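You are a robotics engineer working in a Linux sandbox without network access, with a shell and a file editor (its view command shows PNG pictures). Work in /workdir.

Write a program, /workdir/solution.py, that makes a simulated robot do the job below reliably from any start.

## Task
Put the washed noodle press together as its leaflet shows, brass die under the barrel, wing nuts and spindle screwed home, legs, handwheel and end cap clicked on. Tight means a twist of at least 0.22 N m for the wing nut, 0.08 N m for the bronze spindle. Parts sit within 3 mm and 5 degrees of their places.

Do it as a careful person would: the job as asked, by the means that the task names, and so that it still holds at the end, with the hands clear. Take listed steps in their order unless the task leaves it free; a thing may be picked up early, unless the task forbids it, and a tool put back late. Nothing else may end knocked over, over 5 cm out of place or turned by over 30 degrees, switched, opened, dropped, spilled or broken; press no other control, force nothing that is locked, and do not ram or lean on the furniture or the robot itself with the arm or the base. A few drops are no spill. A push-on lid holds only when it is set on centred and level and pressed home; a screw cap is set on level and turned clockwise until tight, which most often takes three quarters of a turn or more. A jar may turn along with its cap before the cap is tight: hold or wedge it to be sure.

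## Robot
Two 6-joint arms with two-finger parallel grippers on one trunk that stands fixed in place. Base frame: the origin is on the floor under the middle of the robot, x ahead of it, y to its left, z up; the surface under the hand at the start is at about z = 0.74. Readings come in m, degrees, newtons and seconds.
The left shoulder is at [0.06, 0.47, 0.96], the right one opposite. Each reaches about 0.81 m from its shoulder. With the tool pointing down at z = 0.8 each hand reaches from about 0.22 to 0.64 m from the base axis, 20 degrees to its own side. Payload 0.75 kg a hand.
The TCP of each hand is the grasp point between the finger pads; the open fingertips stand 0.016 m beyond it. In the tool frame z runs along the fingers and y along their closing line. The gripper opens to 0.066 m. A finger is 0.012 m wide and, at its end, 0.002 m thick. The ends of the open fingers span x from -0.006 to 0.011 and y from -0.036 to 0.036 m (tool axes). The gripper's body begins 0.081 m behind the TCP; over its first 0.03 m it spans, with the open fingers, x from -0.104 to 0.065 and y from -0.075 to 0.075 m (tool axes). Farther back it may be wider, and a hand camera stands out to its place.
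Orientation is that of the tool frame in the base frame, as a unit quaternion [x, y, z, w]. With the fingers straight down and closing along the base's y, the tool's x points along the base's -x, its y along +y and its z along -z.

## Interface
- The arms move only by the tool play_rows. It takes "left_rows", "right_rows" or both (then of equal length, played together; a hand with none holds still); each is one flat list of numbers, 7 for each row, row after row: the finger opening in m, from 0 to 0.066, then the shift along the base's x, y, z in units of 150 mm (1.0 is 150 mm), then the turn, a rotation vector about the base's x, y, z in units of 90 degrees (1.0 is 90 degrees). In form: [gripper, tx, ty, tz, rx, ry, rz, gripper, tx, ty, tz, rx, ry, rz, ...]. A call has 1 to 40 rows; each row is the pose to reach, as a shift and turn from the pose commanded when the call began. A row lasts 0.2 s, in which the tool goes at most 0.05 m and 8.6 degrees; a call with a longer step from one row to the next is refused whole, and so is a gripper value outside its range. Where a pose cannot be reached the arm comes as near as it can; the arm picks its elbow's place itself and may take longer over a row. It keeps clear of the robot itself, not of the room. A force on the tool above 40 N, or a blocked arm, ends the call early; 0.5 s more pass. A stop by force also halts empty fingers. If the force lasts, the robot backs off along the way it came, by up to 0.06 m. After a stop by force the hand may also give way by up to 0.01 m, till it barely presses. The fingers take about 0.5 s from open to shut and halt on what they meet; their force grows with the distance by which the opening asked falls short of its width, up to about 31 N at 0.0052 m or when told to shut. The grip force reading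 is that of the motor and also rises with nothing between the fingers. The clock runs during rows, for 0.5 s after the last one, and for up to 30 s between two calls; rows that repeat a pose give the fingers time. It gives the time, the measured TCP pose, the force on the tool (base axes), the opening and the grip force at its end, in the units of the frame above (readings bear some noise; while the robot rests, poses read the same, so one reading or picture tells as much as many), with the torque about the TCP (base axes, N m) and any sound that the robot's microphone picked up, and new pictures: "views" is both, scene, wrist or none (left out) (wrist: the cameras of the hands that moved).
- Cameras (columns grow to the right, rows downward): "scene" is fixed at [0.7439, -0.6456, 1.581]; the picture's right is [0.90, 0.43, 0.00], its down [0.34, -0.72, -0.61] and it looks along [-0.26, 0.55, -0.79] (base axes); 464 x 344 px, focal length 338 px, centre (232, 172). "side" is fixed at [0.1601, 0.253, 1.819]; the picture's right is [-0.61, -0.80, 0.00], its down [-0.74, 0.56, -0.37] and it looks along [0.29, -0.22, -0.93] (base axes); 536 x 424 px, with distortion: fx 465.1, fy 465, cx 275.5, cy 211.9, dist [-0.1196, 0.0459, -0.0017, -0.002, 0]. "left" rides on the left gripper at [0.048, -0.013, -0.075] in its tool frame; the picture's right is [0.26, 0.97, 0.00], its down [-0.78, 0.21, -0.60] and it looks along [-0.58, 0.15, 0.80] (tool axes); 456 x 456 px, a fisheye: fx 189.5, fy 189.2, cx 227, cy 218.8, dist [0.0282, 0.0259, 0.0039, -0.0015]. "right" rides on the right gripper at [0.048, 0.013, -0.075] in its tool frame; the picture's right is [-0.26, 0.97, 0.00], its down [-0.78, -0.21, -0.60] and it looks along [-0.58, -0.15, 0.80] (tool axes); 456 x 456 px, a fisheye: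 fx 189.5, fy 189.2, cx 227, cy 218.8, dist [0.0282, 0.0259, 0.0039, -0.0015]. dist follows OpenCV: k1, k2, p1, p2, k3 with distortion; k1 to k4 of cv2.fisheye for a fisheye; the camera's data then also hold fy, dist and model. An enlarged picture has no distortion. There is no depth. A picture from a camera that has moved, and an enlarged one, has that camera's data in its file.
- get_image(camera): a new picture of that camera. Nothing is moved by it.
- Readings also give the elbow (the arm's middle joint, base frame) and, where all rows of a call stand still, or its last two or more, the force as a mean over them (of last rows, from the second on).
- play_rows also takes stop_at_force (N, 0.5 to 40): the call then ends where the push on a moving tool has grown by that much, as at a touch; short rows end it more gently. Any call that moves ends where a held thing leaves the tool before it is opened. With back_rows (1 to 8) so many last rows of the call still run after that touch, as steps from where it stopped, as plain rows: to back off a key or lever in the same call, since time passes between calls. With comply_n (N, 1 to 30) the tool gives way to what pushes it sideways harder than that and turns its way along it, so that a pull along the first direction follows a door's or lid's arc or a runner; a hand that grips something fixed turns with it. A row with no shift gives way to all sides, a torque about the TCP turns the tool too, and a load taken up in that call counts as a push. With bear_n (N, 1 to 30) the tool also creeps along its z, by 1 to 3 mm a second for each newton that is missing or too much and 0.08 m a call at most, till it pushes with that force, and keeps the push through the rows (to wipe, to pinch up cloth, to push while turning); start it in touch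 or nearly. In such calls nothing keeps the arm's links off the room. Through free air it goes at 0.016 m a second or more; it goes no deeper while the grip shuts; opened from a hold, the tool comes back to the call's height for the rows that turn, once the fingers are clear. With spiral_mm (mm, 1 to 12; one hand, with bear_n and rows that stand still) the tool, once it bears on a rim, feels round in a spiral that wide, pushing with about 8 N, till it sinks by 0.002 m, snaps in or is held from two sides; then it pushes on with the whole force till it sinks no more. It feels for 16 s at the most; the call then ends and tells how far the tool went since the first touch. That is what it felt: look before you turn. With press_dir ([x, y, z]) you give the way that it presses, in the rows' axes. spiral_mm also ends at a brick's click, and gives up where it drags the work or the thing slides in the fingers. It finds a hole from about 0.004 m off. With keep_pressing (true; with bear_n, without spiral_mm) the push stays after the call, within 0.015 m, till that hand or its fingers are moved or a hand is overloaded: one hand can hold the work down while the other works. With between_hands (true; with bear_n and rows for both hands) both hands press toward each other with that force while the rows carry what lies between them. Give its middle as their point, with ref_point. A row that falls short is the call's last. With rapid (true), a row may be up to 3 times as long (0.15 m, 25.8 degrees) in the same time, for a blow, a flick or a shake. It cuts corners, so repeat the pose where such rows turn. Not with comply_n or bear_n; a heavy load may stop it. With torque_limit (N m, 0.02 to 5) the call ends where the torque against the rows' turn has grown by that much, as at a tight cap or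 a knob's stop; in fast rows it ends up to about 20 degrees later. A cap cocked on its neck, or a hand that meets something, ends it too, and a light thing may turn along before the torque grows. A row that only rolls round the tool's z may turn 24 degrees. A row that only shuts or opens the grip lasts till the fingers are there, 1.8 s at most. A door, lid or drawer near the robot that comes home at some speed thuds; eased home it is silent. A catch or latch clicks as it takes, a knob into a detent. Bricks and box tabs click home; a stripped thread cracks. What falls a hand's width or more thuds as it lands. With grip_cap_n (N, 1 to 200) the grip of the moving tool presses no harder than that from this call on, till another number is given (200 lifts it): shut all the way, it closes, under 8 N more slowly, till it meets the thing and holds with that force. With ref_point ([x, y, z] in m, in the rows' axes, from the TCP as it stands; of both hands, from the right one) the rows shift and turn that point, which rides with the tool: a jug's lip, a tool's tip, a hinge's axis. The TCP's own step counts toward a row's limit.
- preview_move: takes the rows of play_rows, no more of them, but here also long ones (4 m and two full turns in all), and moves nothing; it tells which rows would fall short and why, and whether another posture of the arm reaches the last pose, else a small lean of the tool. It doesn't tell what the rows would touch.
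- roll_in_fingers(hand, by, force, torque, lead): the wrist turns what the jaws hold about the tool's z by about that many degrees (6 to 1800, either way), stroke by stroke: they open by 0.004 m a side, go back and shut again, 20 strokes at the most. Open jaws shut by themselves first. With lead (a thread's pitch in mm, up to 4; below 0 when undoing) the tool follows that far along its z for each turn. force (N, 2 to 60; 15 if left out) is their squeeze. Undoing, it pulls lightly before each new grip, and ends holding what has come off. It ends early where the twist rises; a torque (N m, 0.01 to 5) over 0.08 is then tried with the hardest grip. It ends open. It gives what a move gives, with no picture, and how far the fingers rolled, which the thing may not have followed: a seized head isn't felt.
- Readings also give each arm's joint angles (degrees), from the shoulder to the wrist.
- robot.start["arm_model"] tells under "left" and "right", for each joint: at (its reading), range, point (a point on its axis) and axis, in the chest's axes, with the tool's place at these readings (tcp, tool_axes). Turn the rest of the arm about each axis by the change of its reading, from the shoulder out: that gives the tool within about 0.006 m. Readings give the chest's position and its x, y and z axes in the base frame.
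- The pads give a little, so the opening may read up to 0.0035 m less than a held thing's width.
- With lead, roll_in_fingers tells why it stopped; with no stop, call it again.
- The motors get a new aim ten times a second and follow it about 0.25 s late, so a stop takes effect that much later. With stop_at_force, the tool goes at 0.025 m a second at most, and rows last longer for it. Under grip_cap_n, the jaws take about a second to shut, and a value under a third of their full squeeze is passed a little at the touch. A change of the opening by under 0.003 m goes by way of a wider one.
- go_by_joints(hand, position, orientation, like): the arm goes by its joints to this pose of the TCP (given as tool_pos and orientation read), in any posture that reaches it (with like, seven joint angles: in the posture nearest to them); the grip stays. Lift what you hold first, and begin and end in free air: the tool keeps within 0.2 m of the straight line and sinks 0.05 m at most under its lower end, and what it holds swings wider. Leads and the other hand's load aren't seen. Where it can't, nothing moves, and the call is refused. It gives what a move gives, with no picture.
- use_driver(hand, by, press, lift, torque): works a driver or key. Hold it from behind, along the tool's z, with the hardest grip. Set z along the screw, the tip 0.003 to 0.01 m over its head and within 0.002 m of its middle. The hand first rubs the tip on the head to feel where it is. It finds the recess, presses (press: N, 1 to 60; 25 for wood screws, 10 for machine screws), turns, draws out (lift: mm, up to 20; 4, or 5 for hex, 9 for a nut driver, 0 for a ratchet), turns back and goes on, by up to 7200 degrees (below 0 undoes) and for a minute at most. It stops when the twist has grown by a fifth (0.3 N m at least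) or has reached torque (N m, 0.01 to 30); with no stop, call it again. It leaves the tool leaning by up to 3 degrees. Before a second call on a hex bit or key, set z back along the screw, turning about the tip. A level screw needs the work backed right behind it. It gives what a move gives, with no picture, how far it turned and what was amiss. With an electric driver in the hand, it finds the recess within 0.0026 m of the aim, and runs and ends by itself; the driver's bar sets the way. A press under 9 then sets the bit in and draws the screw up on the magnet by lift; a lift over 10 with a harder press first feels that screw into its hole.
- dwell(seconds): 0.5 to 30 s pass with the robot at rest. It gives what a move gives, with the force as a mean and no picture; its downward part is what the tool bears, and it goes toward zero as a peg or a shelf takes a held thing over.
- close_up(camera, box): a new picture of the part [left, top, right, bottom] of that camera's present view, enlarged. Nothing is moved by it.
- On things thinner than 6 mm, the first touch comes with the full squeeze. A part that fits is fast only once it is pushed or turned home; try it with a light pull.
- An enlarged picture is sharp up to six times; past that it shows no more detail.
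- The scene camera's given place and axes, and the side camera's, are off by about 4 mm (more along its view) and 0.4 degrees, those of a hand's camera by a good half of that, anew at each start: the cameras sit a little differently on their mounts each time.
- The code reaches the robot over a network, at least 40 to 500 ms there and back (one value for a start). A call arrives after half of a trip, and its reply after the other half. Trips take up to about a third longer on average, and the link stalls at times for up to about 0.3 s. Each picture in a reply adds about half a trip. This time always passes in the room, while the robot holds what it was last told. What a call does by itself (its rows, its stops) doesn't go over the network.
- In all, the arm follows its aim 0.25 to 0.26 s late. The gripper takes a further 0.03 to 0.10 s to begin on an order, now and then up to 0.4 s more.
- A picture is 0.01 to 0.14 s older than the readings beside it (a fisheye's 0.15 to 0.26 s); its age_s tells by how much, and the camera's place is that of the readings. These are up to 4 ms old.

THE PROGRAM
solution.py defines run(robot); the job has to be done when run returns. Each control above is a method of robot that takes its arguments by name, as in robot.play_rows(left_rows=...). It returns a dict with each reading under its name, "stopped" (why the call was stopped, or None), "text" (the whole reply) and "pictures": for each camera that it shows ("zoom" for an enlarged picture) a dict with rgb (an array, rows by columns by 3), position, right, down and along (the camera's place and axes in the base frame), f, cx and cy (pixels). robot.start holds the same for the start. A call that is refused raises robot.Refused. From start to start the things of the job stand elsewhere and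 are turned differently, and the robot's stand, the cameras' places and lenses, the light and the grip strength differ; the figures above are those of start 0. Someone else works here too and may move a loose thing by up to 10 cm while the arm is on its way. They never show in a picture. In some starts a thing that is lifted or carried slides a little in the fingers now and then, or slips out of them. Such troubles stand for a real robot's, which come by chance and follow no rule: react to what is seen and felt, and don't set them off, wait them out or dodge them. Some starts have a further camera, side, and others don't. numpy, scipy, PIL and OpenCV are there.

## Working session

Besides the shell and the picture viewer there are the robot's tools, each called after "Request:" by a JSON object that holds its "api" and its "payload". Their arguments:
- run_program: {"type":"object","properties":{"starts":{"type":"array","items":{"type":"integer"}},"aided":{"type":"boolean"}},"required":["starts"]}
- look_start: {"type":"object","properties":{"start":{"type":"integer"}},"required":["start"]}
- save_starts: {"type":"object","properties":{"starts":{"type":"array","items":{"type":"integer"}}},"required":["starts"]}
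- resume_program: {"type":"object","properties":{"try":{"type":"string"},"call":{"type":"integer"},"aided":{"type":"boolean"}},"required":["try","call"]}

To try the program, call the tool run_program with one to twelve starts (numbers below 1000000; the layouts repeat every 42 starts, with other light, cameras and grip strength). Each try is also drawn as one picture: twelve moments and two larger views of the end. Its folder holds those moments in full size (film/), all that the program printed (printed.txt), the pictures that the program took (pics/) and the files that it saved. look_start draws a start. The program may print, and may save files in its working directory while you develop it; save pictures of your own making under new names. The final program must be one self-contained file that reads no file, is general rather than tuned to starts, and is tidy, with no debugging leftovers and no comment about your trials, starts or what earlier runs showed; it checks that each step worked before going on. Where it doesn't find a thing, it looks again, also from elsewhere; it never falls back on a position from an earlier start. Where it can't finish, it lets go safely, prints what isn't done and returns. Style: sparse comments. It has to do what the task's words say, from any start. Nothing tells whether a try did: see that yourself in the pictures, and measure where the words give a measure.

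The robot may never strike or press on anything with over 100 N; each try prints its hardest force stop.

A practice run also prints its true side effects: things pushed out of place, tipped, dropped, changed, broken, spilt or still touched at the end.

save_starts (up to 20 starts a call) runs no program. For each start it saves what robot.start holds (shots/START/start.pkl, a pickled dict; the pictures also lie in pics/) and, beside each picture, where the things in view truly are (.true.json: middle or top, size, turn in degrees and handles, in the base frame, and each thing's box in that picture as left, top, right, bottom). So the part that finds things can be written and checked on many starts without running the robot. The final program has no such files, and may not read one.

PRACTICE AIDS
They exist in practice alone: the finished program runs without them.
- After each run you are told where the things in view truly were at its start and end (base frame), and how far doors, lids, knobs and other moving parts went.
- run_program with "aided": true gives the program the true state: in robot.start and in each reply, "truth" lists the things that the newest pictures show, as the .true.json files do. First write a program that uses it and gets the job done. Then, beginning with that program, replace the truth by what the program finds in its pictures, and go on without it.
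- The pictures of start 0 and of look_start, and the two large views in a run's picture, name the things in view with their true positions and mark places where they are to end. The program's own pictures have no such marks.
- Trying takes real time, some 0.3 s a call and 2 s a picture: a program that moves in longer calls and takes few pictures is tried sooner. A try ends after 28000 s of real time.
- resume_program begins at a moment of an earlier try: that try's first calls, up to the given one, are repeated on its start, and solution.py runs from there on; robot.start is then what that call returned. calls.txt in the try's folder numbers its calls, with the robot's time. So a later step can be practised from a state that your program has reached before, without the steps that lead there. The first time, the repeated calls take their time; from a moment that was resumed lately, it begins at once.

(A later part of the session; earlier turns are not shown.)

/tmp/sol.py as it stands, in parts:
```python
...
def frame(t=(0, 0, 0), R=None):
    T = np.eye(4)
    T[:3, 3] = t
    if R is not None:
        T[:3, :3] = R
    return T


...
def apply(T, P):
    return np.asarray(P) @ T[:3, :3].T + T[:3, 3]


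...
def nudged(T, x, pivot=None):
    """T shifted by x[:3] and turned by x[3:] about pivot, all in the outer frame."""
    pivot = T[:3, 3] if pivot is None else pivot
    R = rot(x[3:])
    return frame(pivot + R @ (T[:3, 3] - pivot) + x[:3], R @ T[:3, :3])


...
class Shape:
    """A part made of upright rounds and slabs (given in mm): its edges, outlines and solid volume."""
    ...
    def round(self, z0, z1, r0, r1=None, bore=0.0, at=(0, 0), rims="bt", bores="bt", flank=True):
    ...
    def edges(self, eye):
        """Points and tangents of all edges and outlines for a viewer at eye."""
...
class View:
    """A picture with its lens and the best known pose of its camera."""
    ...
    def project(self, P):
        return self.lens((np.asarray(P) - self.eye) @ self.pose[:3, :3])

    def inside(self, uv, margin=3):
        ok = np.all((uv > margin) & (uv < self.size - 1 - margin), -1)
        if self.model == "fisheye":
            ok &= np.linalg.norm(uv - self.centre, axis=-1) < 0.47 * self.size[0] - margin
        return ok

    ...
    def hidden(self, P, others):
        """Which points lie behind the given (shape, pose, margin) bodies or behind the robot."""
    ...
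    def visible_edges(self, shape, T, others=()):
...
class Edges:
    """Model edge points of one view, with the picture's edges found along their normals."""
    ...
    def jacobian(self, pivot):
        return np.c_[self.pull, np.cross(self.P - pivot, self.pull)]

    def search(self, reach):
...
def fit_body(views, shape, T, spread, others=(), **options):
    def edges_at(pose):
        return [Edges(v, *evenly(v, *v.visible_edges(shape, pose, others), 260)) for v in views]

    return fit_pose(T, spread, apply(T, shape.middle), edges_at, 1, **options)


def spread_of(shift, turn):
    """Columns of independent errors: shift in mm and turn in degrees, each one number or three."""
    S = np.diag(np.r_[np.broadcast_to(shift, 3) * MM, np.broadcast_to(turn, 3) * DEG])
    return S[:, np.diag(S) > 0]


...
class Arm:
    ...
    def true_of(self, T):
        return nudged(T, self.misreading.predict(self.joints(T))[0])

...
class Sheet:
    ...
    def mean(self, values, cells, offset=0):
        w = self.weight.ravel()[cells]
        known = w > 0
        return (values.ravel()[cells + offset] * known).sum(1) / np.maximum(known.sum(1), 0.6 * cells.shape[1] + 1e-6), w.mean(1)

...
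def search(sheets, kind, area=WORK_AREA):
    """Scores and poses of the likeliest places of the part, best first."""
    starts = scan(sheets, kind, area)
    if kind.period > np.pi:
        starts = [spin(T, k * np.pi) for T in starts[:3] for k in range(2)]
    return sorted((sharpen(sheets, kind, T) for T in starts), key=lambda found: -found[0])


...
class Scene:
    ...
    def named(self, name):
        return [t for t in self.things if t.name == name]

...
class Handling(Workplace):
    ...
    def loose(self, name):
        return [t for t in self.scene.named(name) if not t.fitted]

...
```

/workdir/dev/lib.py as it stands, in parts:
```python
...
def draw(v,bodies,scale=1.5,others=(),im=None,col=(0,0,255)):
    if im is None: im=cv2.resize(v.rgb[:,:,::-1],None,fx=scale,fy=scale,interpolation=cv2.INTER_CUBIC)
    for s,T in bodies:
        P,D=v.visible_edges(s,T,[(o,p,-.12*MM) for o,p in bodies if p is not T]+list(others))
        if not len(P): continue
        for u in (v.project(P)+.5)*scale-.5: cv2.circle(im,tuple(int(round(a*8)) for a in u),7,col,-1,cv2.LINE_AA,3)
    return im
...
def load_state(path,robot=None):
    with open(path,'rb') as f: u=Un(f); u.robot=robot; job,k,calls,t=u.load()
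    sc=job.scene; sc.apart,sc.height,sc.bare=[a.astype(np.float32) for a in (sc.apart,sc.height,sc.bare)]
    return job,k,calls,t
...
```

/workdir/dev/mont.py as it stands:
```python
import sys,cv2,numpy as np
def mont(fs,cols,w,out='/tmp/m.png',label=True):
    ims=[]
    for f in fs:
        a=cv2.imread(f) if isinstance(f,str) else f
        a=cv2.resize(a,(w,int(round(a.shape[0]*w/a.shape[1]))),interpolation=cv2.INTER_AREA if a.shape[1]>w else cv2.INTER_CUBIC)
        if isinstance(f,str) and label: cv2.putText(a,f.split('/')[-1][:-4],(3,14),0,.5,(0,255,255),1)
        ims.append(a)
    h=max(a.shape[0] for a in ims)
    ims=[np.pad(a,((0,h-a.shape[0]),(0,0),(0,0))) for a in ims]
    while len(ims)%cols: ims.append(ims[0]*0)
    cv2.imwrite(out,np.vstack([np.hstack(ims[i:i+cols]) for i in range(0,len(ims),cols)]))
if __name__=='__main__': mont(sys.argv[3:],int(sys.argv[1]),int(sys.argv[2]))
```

View /tmp/m.png

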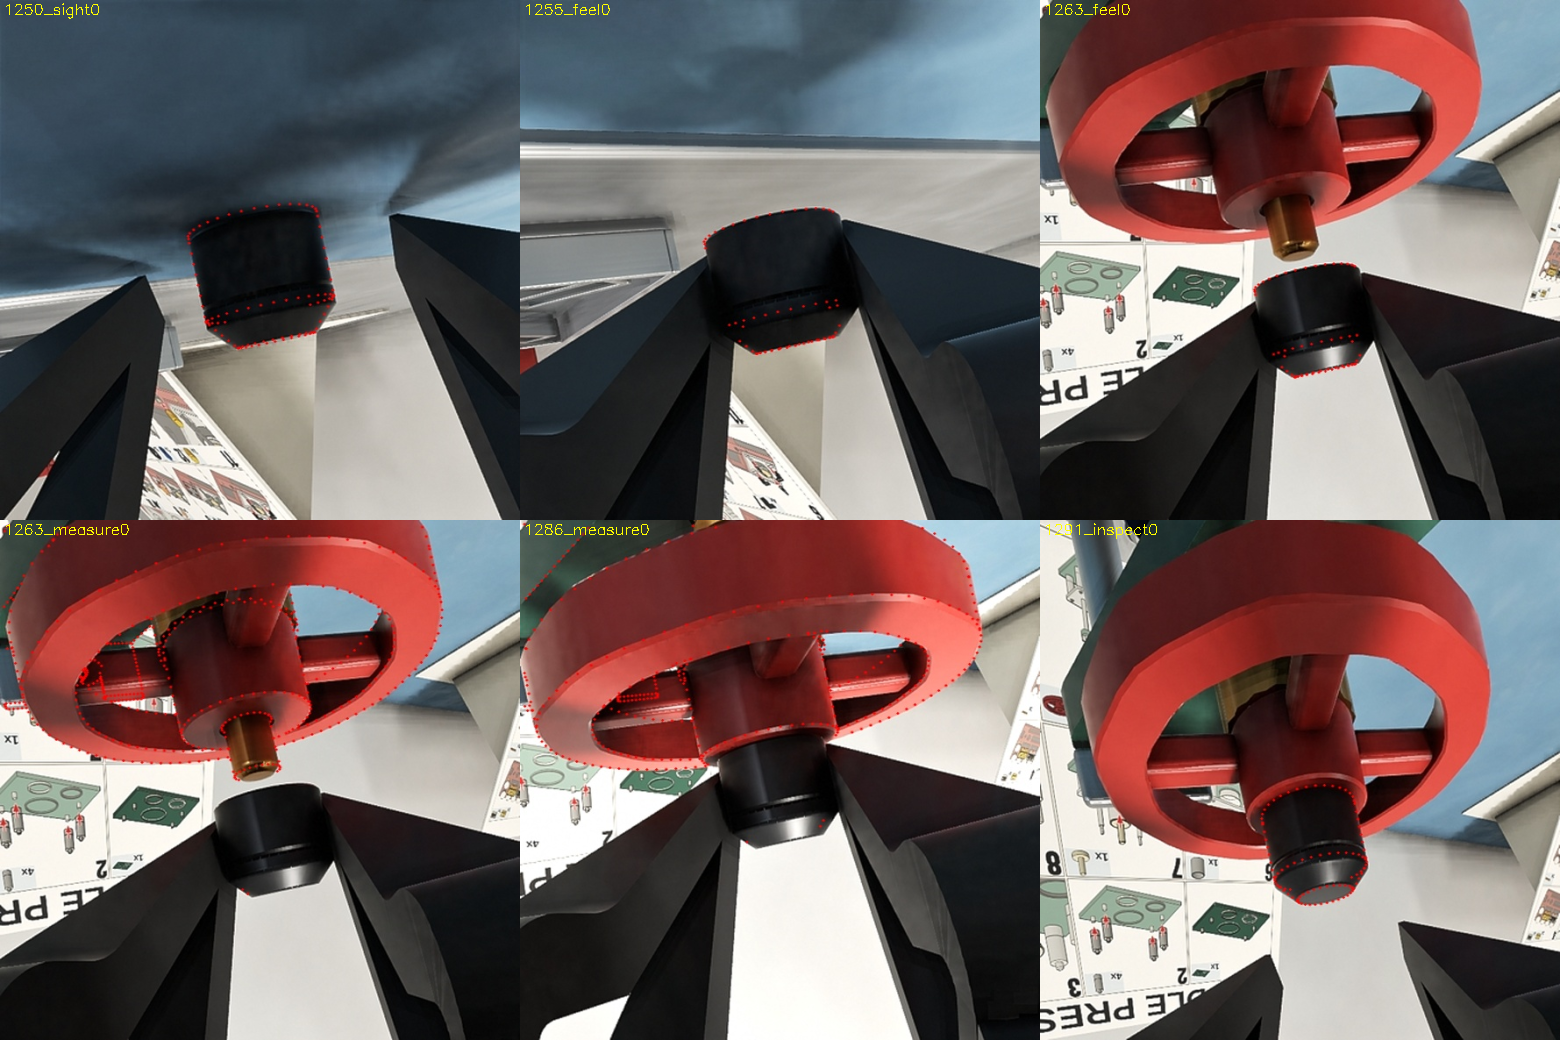

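```bash
cd /workdir; cat dev/fitdims.py; ls runs/028_start5/pics | sed -n '1,6p'; ls runs/028_start5/pics | wc -l; grep -n -E "^ *(1246|1247|1249|1250|1255|1290|1291)\b" runs/028_start5/calls.txt | cut -c1-200; ls runs/028_start5/pics | tail -70 | tr '\n' ' '
```

```text
import pickle,sys
PIXEL_MIDDLE=0.5
exec(open('../src/a_geom.py').read()); exec(open('../src/c_vision.py').read())
from mont import mont
L={}
for r in('004','007'):
    for l in pickle.load(open(f'../runs/{r}_start0/log.pkl','rb')): L[l[0]]=l[1]
def draw(v,bodies,scale=2):
    im=cv2.resize(v.rgb[:,:,::-1],None,fx=scale,fy=scale,interpolation=cv2.INTER_CUBIC)
    for s,T in bodies:
        P,D=v.visible_edges(s,T)
        if not len(P): continue
        for u in (v.project(P)+.5)*scale-.5: cv2.circle(im,tuple(int(round(a*8)) for a in u),8,(0,0,255),-1,cv2.LINE_AA,3)
    return im
def fitdims(make,dims,free,T,names,iters=5,yawfree=False,show=None,crop=True,sig=1.0):
    views=[View(L[n]) for n in names]; dims=dict(dims); d0=dict(dims)
    Ts=[T.copy() for v in views]
    for it in range(iters):
        s=make(**dims); A=[];b=[];W=[];q=[]
        for i,(n,v) in enumerate(zip(names,views)):
            fixed='side' in n or 'scene' in n
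            S=spread_of([5,5,2],[.3,.3,4*yawfree]) if fixed else spread_of(8,[3,3,5*yawfree])
            if it==0: Ts[i]=fit_body([v],s,T,S,rounds=3,most=70).pose
            else: Ts[i]=fit_body([v],s,Ts[i],S*.1,rounds=2).pose
        nf=len(free); rows=[]
        H=np.diag(np.r_[np.ones(nf)/sig**2,np.zeros(6*len(views))]); g=np.r_[[(d0[k]-dims[k])/sig**2 for k in free],np.zeros(6*len(views))]
        for i,(n,v) in enumerate(zip(names,views)):
            fixed='side' in n or 'scene' in n
            eye=apply(inv(Ts[i]),v.eye); P0,D0=s.edges(eye); P=apply(Ts[i],P0); D=D0@Ts[i][:3,:3].T
            keep=v.inside(v.project(P))&~v.hidden(P,[(s,Ts[i],-.12*MM)])
            e=Edges(v,P[keep],D[keep]); wh,wo=e.search(5)
            width=max(.8,2.5-it*.5)*(.7 if fixed else 1); w=wo*np.exp(-.5*(wh/width)**2); tot=w.sum(1); aim=(w*wh).sum(1)/(tot+1e-9); wt=tot/(tot+.15)
            q.append(round(float((wo*(abs(wh)<1.3)).max(1).mean()),2))
            J=np.zeros((keep.sum(),nf+6*len(views)))
            for j,k in enumerate(free):
                P1,_=make(**{**dims,k:dims[k]+1e-5}).edges(eye)
                if len(P1)!=len(P0): P1,_=make(**{**dims,k:dims[k]-1e-5}).edges(eye); P1=2*P0-P1
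                J[:,j]=((((P1-P0)/1e-5)@Ts[i][:3,:3].T)[keep]*e.pull).sum(1)
            sl=slice(nf+6*i,nf+6*i+6); J[:,sl]=e.jacobian(Ts[i][:3,3])
            H+=(J.T*wt)@J; g+=J.T@(wt*aim)
            pr=1/np.r_[[.004]*3,[.3*DEG]*2,1]**2 if fixed else 1/np.r_[[.01]*3,[4*DEG]*2,1]**2
            H[sl,sl]+=np.diag(pr); dd=gap(Ts[i],T); dd[5]=0; g[sl]+=pr*dd
        x=np.linalg.solve(H,g); sd=np.sqrt(np.diag(np.linalg.inv(H)))
        for j,k in enumerate(free): dims[k]+=x[j]
        for i in range(len(views)): Ts[i]=nudged(Ts[i],x[nf+6*i:nf+6*i+6])
    print(make.__name__,{k:(round(float(dims[k]),2),round(float(sd[j]),2)) for j,k in enumerate(free)},q)
    s=make(**dims); ims=[]
    for v,Ti in zip(views,Ts):
        im=draw(v,[(s,Ti)]); uv=v.project(v.visible_edges(s,Ti)[0])*2; c=(uv.min(0)+uv.max(0))/2; h=int((uv.max(0)-uv.min(0)).max()/2+15)
        ims.append(cv2.getRectSubPix(im,(2*h,2*h),tuple(float(a) for a in c)))
    return dims,ims
000_left.json
000_left.png
000_right.json
000_right.png
000_scene.json
000_scene.png
788
1246:1246 2278.5 s dwell
1247:1247 2278.6 s close_up
1249:1249 2282.5 s dwell
1250:1250 2282.7 s close_up
1255:1255 2289.5 s close_up
1290:1290 2344.1 s close_up
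1291:1291 2344.4 s get_image
852_left.json 852_left.png 858_zoom.json 858_zoom.png 864_zoom.json 864_zoom.png 870_zoom.json 870_zoom.png 876_zoom.json 876_zoom.png 884_zoom.json 884_zoom.png 890_zoom.json 890_zoom.png 891_left.json 891_left.png 897_zoom.json 897_zoom.png 903_zoom.json 903_zoom.png 910_zoom.json 910_zoom.png 917_zoom.json 917_zoom.png 924_zoom.json 924_zoom.png 927_zoom.json 927_zoom.png 932_zoom.json 932_zoom.png 935_zoom.json 935_zoom.png 936_right.json 936_right.png 939_zoom.json 939_zoom.png 940_right.json 940_right.png 945_zoom.json 945_zoom.png 946_right.json 946_right.png 950_zoom.json 950_zoom.png 951_right.json 951_right.png 955_zoom.json 955_zoom.png 956_left.json 956_left.png 959_zoom.json 959_zoom.png 960_left.json 960_left.png 963_zoom.json 963_zoom.png 964_left.json 964_left.png 968_zoom.json 968_zoom.png 969_left.json 969_left.png 976_zoom.json 976_zoom.png 982_zoom.json 982_zoom.png 988_zoom.json 988_zoom.png 994_zoom.json 994_zoom.png 
```

```bash
cd /workdir/dev; cat > s14.py <<'E'
from lib import *
import json
def pic(run,n):
    f=glob.glob(f'/workdir/runs/{run}/pics/{n:03d}_*.json')[0]; d=json.load(open(f)); d['rgb']=cv2.imread(f[:-4]+'png')[:,:,::-1]; return d
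if __name__=='__main__':
    d=pic('028_start5',1250); print({k:v for k,v in d.items() if k!='rgb'})
    ims=[]
    for run,ns in(('028_start5',(1250,1255,1290)),('028_start15',(1076,1110)),('028_start17',(1196,))):
        for n in ns:
            a=pic(run,n)['rgb'][:,:,::-1]; a=(255*(a/255.)**.5).astype(np.uint8); h,w=a.shape[:2]
            ims.append(cv2.rotate(a[h//4:3*h//4+h//8,w//5:w*4//5],cv2.ROTATE_180))
    mont(ims,3,520)
E
python3 s14.py
```

```text
Traceback (most recent call last):
  File "/workdir/dev/s14.py", line 6, in <module>
    d=pic('028_start5',1250); print({k:v for k,v in d.items() if k!='rgb'})
  File "/workdir/dev/s14.py", line 4, in pic
    f=glob.glob(f'/workdir/runs/{run}/pics/{n:03d}_*.json')[0]; d=json.load(open(f)); d['rgb']=cv2.imread(f[:-4]+'png')[:,:,::-1]; return d
      ~~~~~~~~~~~~~~~~~~~~~~~~~~~~~~~~~~~~~~~~~~~~~~~~~~~~~^^^
IndexError: list index out of range
```

View /tmp/m.png

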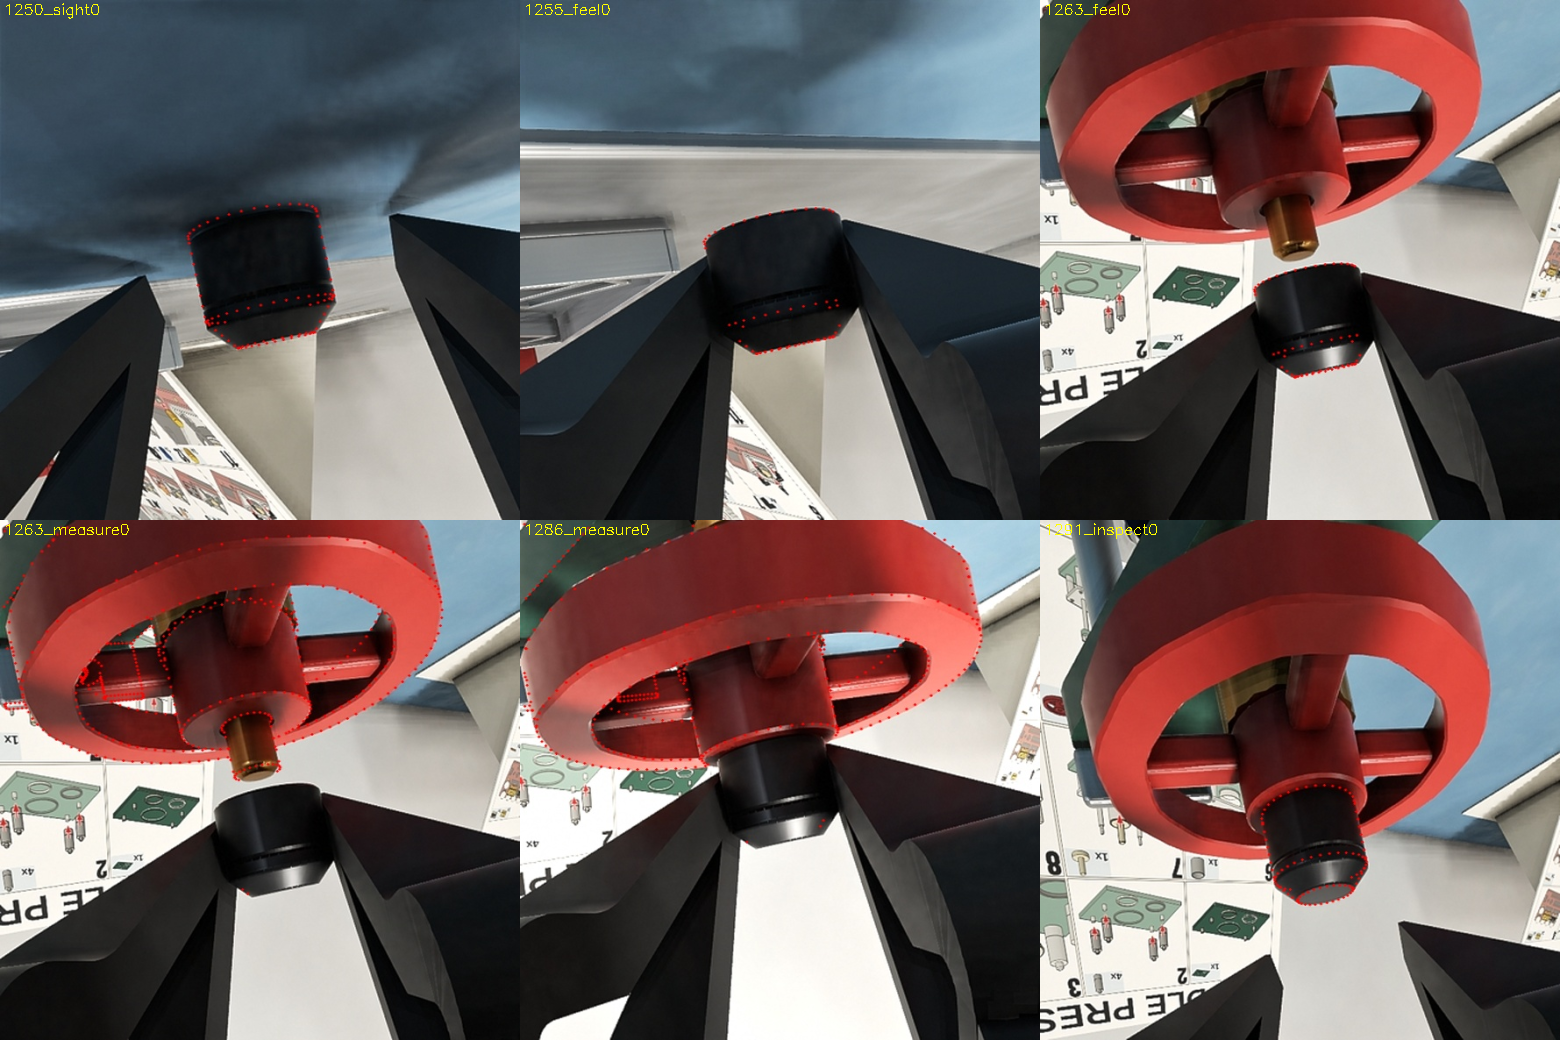

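```bash
cd /workdir/runs/028_start5; ls pics | cut -d_ -f1 | sort -n | uniq | tail -20 | tr '\n' ' '; ls pics | wc -l; grep -c -E "close_up|get_image" calls.txt; cat pics/994_zoom.json; du -sh /workdir/runs; df -h /workdir | tail -1
```

```text
1436 1439 1440 1443 1444 1450 1451 1455 1456 1459 1462 1467 1470 1471 1474 1475 1481 1482 1487 1488 788
390
{"position": [0.4154, 0.0273, 1.004], "right": [-0.659, 0.7441, -0.11], "down": [0.1992, 0.3138, 0.9284], "along": [0.7253, 0.5898, -0.355], "f": 536.4, "cx": 255.9, "cy": 309.8, "age_s": 0.186}4.6G	/workdir/runs
/dev/vda        252G  6.2G   75G   8% /
```

```bash
cd /workdir/runs/028_start5; ls pics | grep json | sort -n | awk -F_ '$1>1235 && $1<1300' | tr '\n' ' '; sed -n 1244,1258p calls.txt
```

```text
1245_zoom.json 1246_left.json 1257_zoom.json 1258_left.json 1268_zoom.json 1269_left.json 1275_zoom.json 1278_zoom.json 1283_zoom.json 1286_zoom.json 1287_right.json 1290_zoom.json 1291_right.json 1244 2269.8 s get_image
1245 2277.2 s play_rows
1246 2278.5 s dwell
1247 2278.6 s close_up
1248 2281.2 s play_rows
1249 2282.5 s dwell
1250 2282.7 s close_up
1251 2283.9 s play_rows
1252 2285.6 s play_rows
1253 2288.1 s play_rows
1254 2289.3 s dwell
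1255 2289.5 s close_up
1256 2296.2 s play_rows
1257 2297.5 s dwell
1258 2297.7 s close_up
```

```bash
cd /workdir/dev; cat > s14.py <<'E'
from lib import *
import json
def pic(run,n):
    calls=[int(l.split()[0]) for l in open(f'/workdir/runs/{run}/calls.txt') if 'close_up' in l or 'get_image' in l]
    fs=sorted([f for f in glob.glob(f'/workdir/runs/{run}/pics/*.json') if '/000_' not in f],key=lambda f:int(f.split('/')[-1].split('_')[0]))
    f=fs[calls.index(n)]; d=json.load(open(f)); d['rgb']=cv2.imread(f[:-4]+'png')[:,:,::-1]; return d
if __name__=='__main__':
    ims=[]
    for run,ns in(('028_start5',(1250,1255,1290)),('028_start15',(1076,1110)),('028_start17',(1196,))):
        for n in ns:
            a=pic(run,n)['rgb'][:,:,::-1]; a=(255*(a/255.)**.5).astype(np.uint8); h,w=a.shape[:2]
            ims.append(cv2.rotate(a[h//4:3*h//4+h//8,w//5:w*4//5],cv2.ROTATE_180))
    mont(ims,3,520)
E
python3 s14.py
```

```text
(no output)
```

View /tmp/m.png

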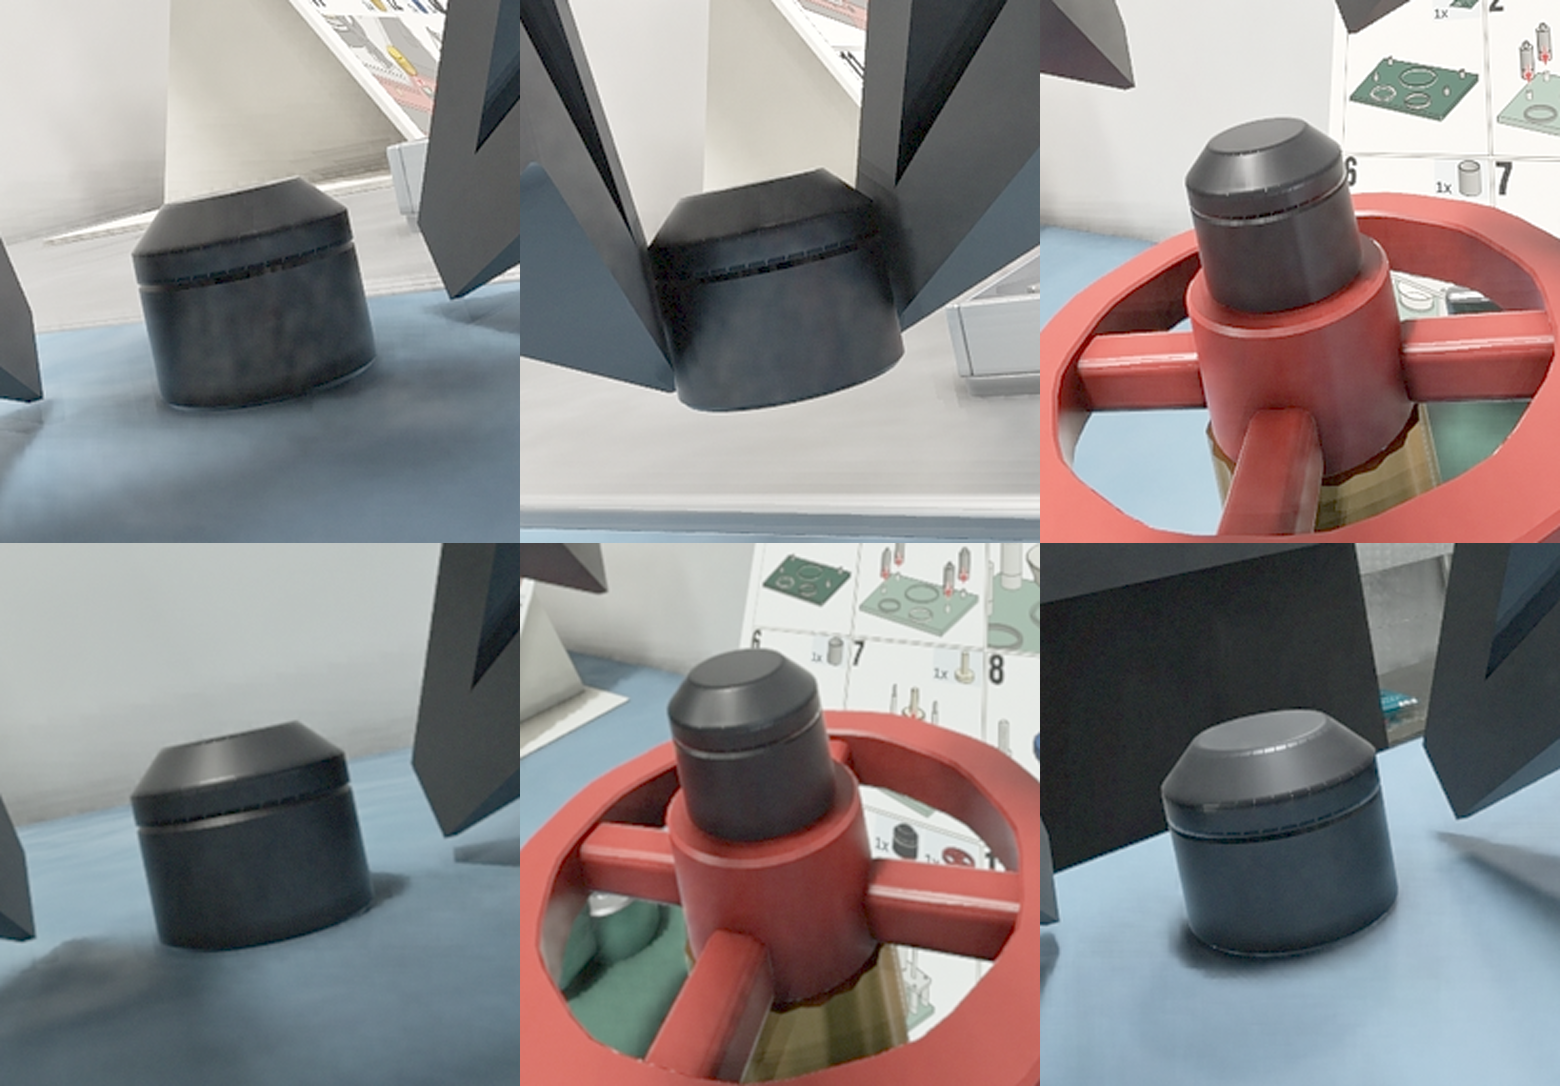

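```bash
cd /workdir/dev; cat > s15.py <<'E'
from s14 import *
def fitdims(make,dims,free,items,iters=6,sig=1.0):
    views=[v for v,_ in items]; Ts=[T.copy() for _,T in items]; dims=dict(dims); d0=dict(dims)
    for it in range(iters):
        s=make(**dims); q=[]
        for i,v in enumerate(views):
            S=spread_of(6,[2,2,0])
            Ts[i]=fit_body([v],s,Ts[i],S,most=70).pose if it==0 else fit_body([v],s,Ts[i],S*.1,rounds=2).pose
        nf=len(free); H=np.diag(np.r_[np.ones(nf)/sig**2,np.zeros(6*len(views))]); g=np.r_[[(d0[k]-dims[k])/sig**2 for k in free],np.zeros(6*len(views))]
        for i,v in enumerate(views):
            eye=apply(inv(Ts[i]),v.eye); P0,D0=s.edges(eye); P=apply(Ts[i],P0); D=D0@Ts[i][:3,:3].T
            keep=v.inside(v.project(P))&~v.hidden(P,[(s,Ts[i],-.12*MM)])
            e=Edges(v,P[keep],D[keep]); wh,wo=e.search(7)
            width=max(.8,3.5-it*.6); w=wo*np.exp(-.5*(wh/width)**2); tot=w.sum(1); aim=(w*wh).sum(1)/(tot+1e-9); wt=tot/(tot+.15)
            q.append(round(float((wo*(abs(wh)<1.3)).max(1).mean()),2))
            J=np.zeros((keep.sum(),nf+6*len(views)))
            for j,k in enumerate(free):
                P1,_=make(**{**dims,k:dims[k]+1e-5}).edges(eye)
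                if len(P1)!=len(P0): P1,_=make(**{**dims,k:dims[k]-1e-5}).edges(eye); P1=2*P0-P1
                J[:,j]=((((P1-P0)/1e-5)@Ts[i][:3,:3].T)[keep]*e.pull).sum(1)
            sl=slice(nf+6*i,nf+6*i+6); J[:,sl]=e.jacobian(Ts[i][:3,3])
            H+=(J.T*wt)@J; g+=J.T@(wt*aim)
            pr=1/np.r_[[.01]*3,[1*DEG]*2,1]**2
            H[sl,sl]+=np.diag(pr); dd=gap(Ts[i],items[i][1]); dd[5]=0; g[sl]+=pr*dd
        x=np.linalg.solve(H,g); sd=np.sqrt(np.diag(np.linalg.inv(H)))
        for j,k in enumerate(free): dims[k]+=x[j]
        for i in range(len(views)): Ts[i]=nudged(Ts[i],x[nf+6*i:nf+6*i+6])
    print(make.__name__,{k:(round(float(dims[k]),2),round(float(sd[j]),2)) for j,k in enumerate(free)},q)
    s=make(**dims); ims=[]
    for v,Ti in zip(views,Ts):
        im=draw(v,[(s,Ti)],2); uv=v.project(v.visible_edges(s,Ti)[0])*2; c=(uv.min(0)+uv.max(0))/2; h=int((uv.max(0)-uv.min(0)).max()/2+15)
        ims.append(cv2.getRectSubPix(im,(2*h,2*h),tuple(float(a) for a in c)))
    return dims,ims
def shots(name,step,what='sight',runs=('028_start0','028_start5','028_start15','028_start17')):
    out=[]
    for run in runs:
        if not os.path.exists(f'/workdir/runs/{run}/state_{step+1}.pkl'): continue
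        job,_,c0,_=load_state(f'/workdir/runs/{run}/state_{step}.pkl'); after,_,c1,_=load_state(f'/workdir/runs/{run}/state_{step+1}.pkl')
        L=[l.split() for l in open(f'/workdir/runs/{run}/log.txt') if l[0].isdigit() and c0<=int(l.split()[0])<=c1]
        hand=[w for w in L if w[2]=='PLAN'][0]; hand='left' if 'left' in hand else 'right'; arm=[a for a in after.arms if a.hand==hand][0]
        ns=[int(w[0]) for w in L if w[2]==what and int(w[0])>c0]; ns=ns[:2] if what=='sight' else [ns[-1]-1]
        for n in ns:
            v=View(pic(run,n)); g=View(arm.eye); nominal=None
            T=(job.loose(name)[0] if what=='sight' else after.scene.named(name)[0]).pose
            st=json.load(open(f'/workdir/runs/{run}/pics/000_{hand}.json'))
            # the camera's place on the tool as given
            m=frame([.048,-.013 if hand=='left' else .013,-.075],np.array([[.26,.97,0],[-.78,.21,-.6],[-.58,.15,.8]] if hand=='left' else [[-.26,.97,0],[-.78,-.21,-.6],[-.58,-.15,.8]]).T); m[:3,:3]=Rotation.from_matrix(m[:3,:3]).as_matrix()
            tool=arm.true_of(v.given@inv(m)); v.pose=tool@arm.mount; out.append((v,T))
    return out
if __name__=='__main__':
    def cap(z0,zs,zt,rt,r): return Shape().round(z0,zs,r).round(zs,zt,r,rt,rims='t')
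    it=shots('end cap',16)+shots('end cap',16,'inspect')
    d,ims=fitdims(cap,dict(z0=.5,zs=15,zt=19.6,rt=6.6,r=10.95),['zs','zt','rt'],it); mont(ims,4,380)
E
python3 s15.py
```

```text
cap {'zs': (15.55, 0.04), 'zt': (19.47, 0.04), 'rt': (6.88, 0.03)} [0.73, 0.73, 0.77, 0.71, 0.64, 0.73, 0.7, 0.69, 0.72, 0.73, 0.69, 0.69]
```

View /tmp/m.png

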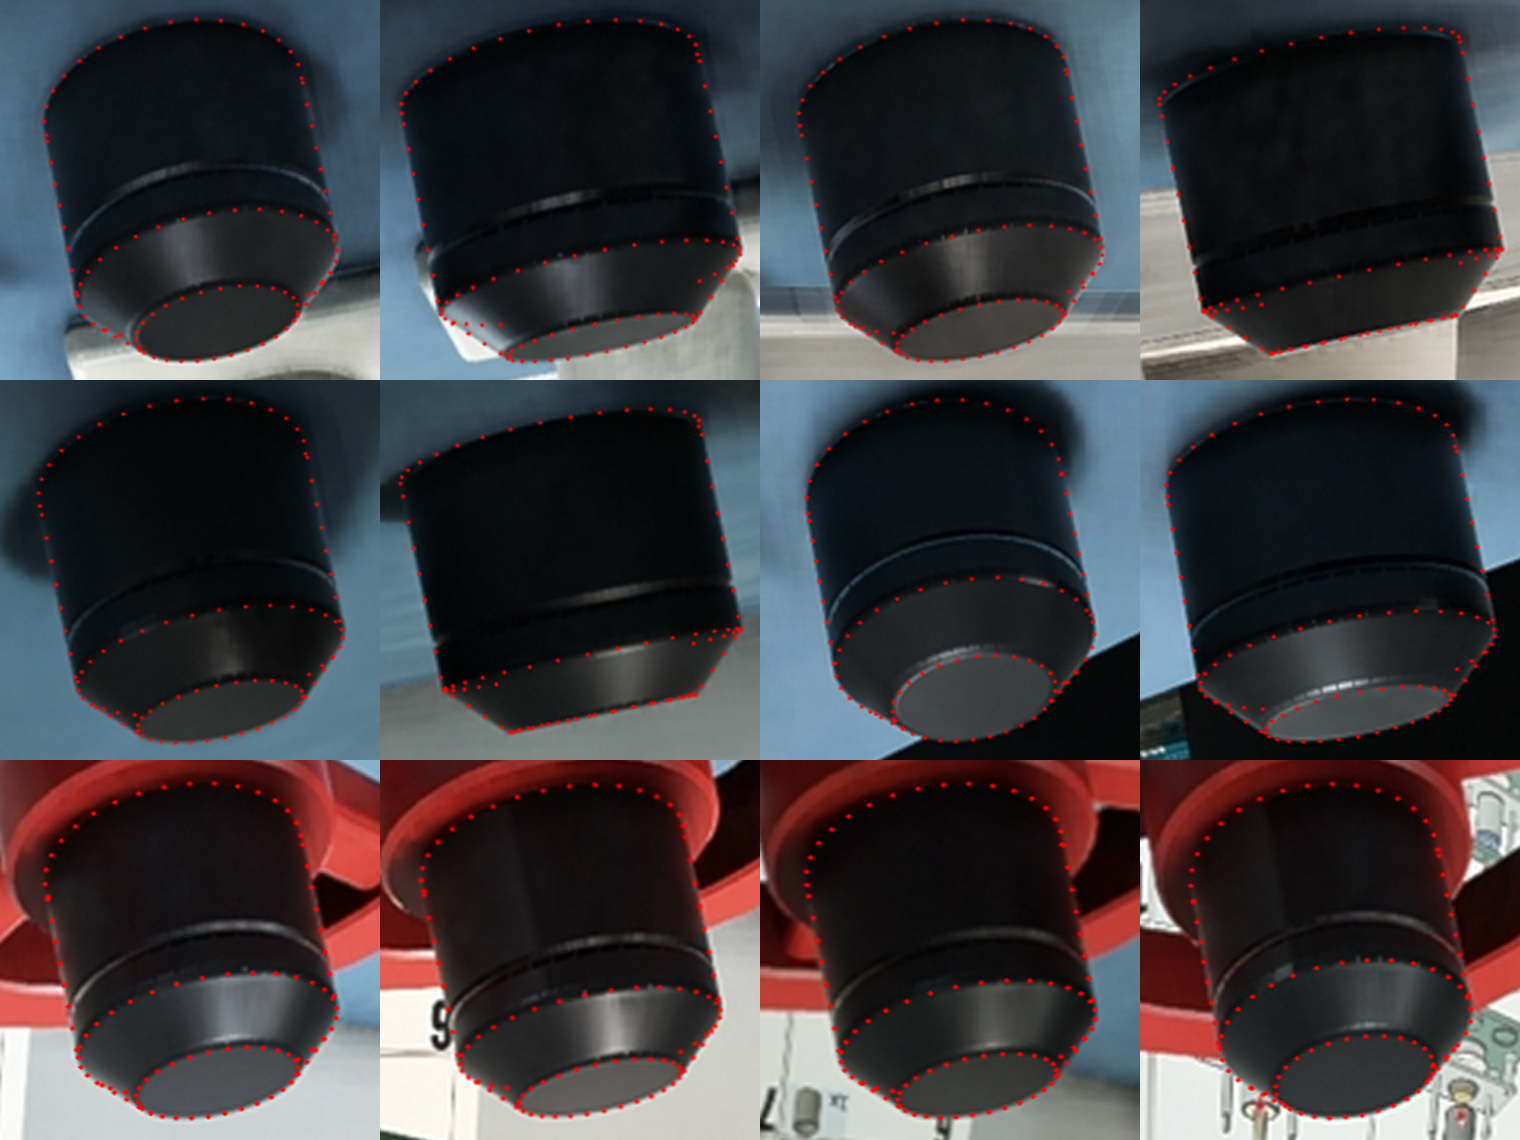

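```bash
cd /workdir/dev; cat > s16.py <<'E'
from s15 import *
R=('028_start0','028_start5','028_start15','028_start17')
out=[]
def go(make,dims,free,name,step,extra=()):
    it=shots(name,step)
    for n,s in extra: it+=shots(n,s)
    old=[round(fit_body([v],KINDS[name].shape,T,spread_of(6,[2,2,0]),most=70).quality,2) for v,T in it]; print('   old',old)
    d,ims=fitdims(make,dims,free,it); out.extend(ims[1:8:2])
def die(z0,zs,zt,rt): return Shape().round(z0,zs,22).round(zs,zt,19.,rims='',flank=False)
go(die,dict(z0=.5,zs=16.9,zt=18,rt=20),['zs'],'brass die',7,[('black die',17),('white die',18)])
def leg(z0,z1,z2,z3,rp,rt,zg): return Shape().round(z0,z1,10.9).round(z1,z2,rp).round(z2,z3,rp,rt,rims='t').arc(zg,10.9)
def piston(z0,z1,z2,r): return Shape().round(z0,z1,25.35).round(z1,z2,r).round(z2,76,7.5,rims='',flank=False)
go(piston,dict(z0=0,z1=14,z2=74.2,r=8.95),['z1','z2','r'],'piston',9)
def lid(z1,z2,r0,b): return Shape().round(z1,z2,29.1,bore=b).round(0,z1,r0,bore=b,rims='b',bores='b')
go(lid,dict(z1=7,z2=16,r0=25.3,b=9.8),['z1','z2','r0','b'],'lid',10)
def barrel(z1,b): return Shape().round(0,z1,29.15,bore=b)
go(barrel,dict(z1=70,b=26.5),['z1','b'],'barrel',8)
def wheel(z1,b,zh,rh,bh): return Shape().round(0,z1,41.5,bore=b).round(0,zh,rh,bore=bh)
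go(wheel,dict(z1=10,b=32.7,zh=17,rh=13.9,bh=5.4),['z1','b','zh','rh','bh'],'handwheel',15)
mont(out,4,380)
E
python3 s16.py
```

```text
   old [0.75, 0.74, 0.82, 0.78, 0.61, 0.64, 0.7, 0.64, 0.71, 0.67, 0.74, 0.66, 0.54, 0.49, 0.72, 0.63, 0.72, 0.72, 0.76, 0.68, 0.7, 0.58, 0.72, 0.71]
die {'zs': (16.42, 0.03)} [0.75, 0.75, 0.8, 0.78, 0.61, 0.66, 0.77, 0.77, 0.68, 0.7, 0.75, 0.68, 0.55, 0.52, 0.73, 0.7, 0.79, 0.79, 0.87, 0.79, 0.81, 0.69, 0.82, 0.75]
   old [0.76, 0.78, 0.74, 0.77, 0.7, 0.72, 0.75, 0.78]
piston {'z1': (13.5, 0.14), 'z2': (72.59, 0.26), 'r': (8.93, 0.05)} [0.74, 0.76, 0.74, 0.79, 0.69, 0.72, 0.74, 0.78]
   old [0.68, 0.67, 0.69, 0.68, 0.71, 0.58, 0.63, 0.66]
lid {'z1': (6.26, 0.09), 'z2': (15.41, 0.09), 'r0': (24.97, 0.09), 'b': (9.59, 0.04)} [0.71, 0.7, 0.7, 0.71, 0.76, 0.7, 0.65, 0.73]
   old [0.66, 0.72, 0.69, 0.66, 0.56, 0.56, 0.66, 0.63]
barrel {'z1': (67.83, 0.2), 'b': (26.41, 0.04)} [0.68, 0.74, 0.72, 0.73, 0.62, 0.58, 0.61, 0.58]
   old [0.72, 0.63, 0.73, 0.65, 0.66, 0.57, 0.74, 0.64]
wheel {'z1': (10.37, 0.05), 'b': (32.72, 0.05), 'zh': (17.56, 0.07), 'rh': (13.71, 0.05), 'bh': (5.21, 0.11)} [0.7, 0.62, 0.72, 0.69, 0.65, 0.57, 0.74, 0.62]
```

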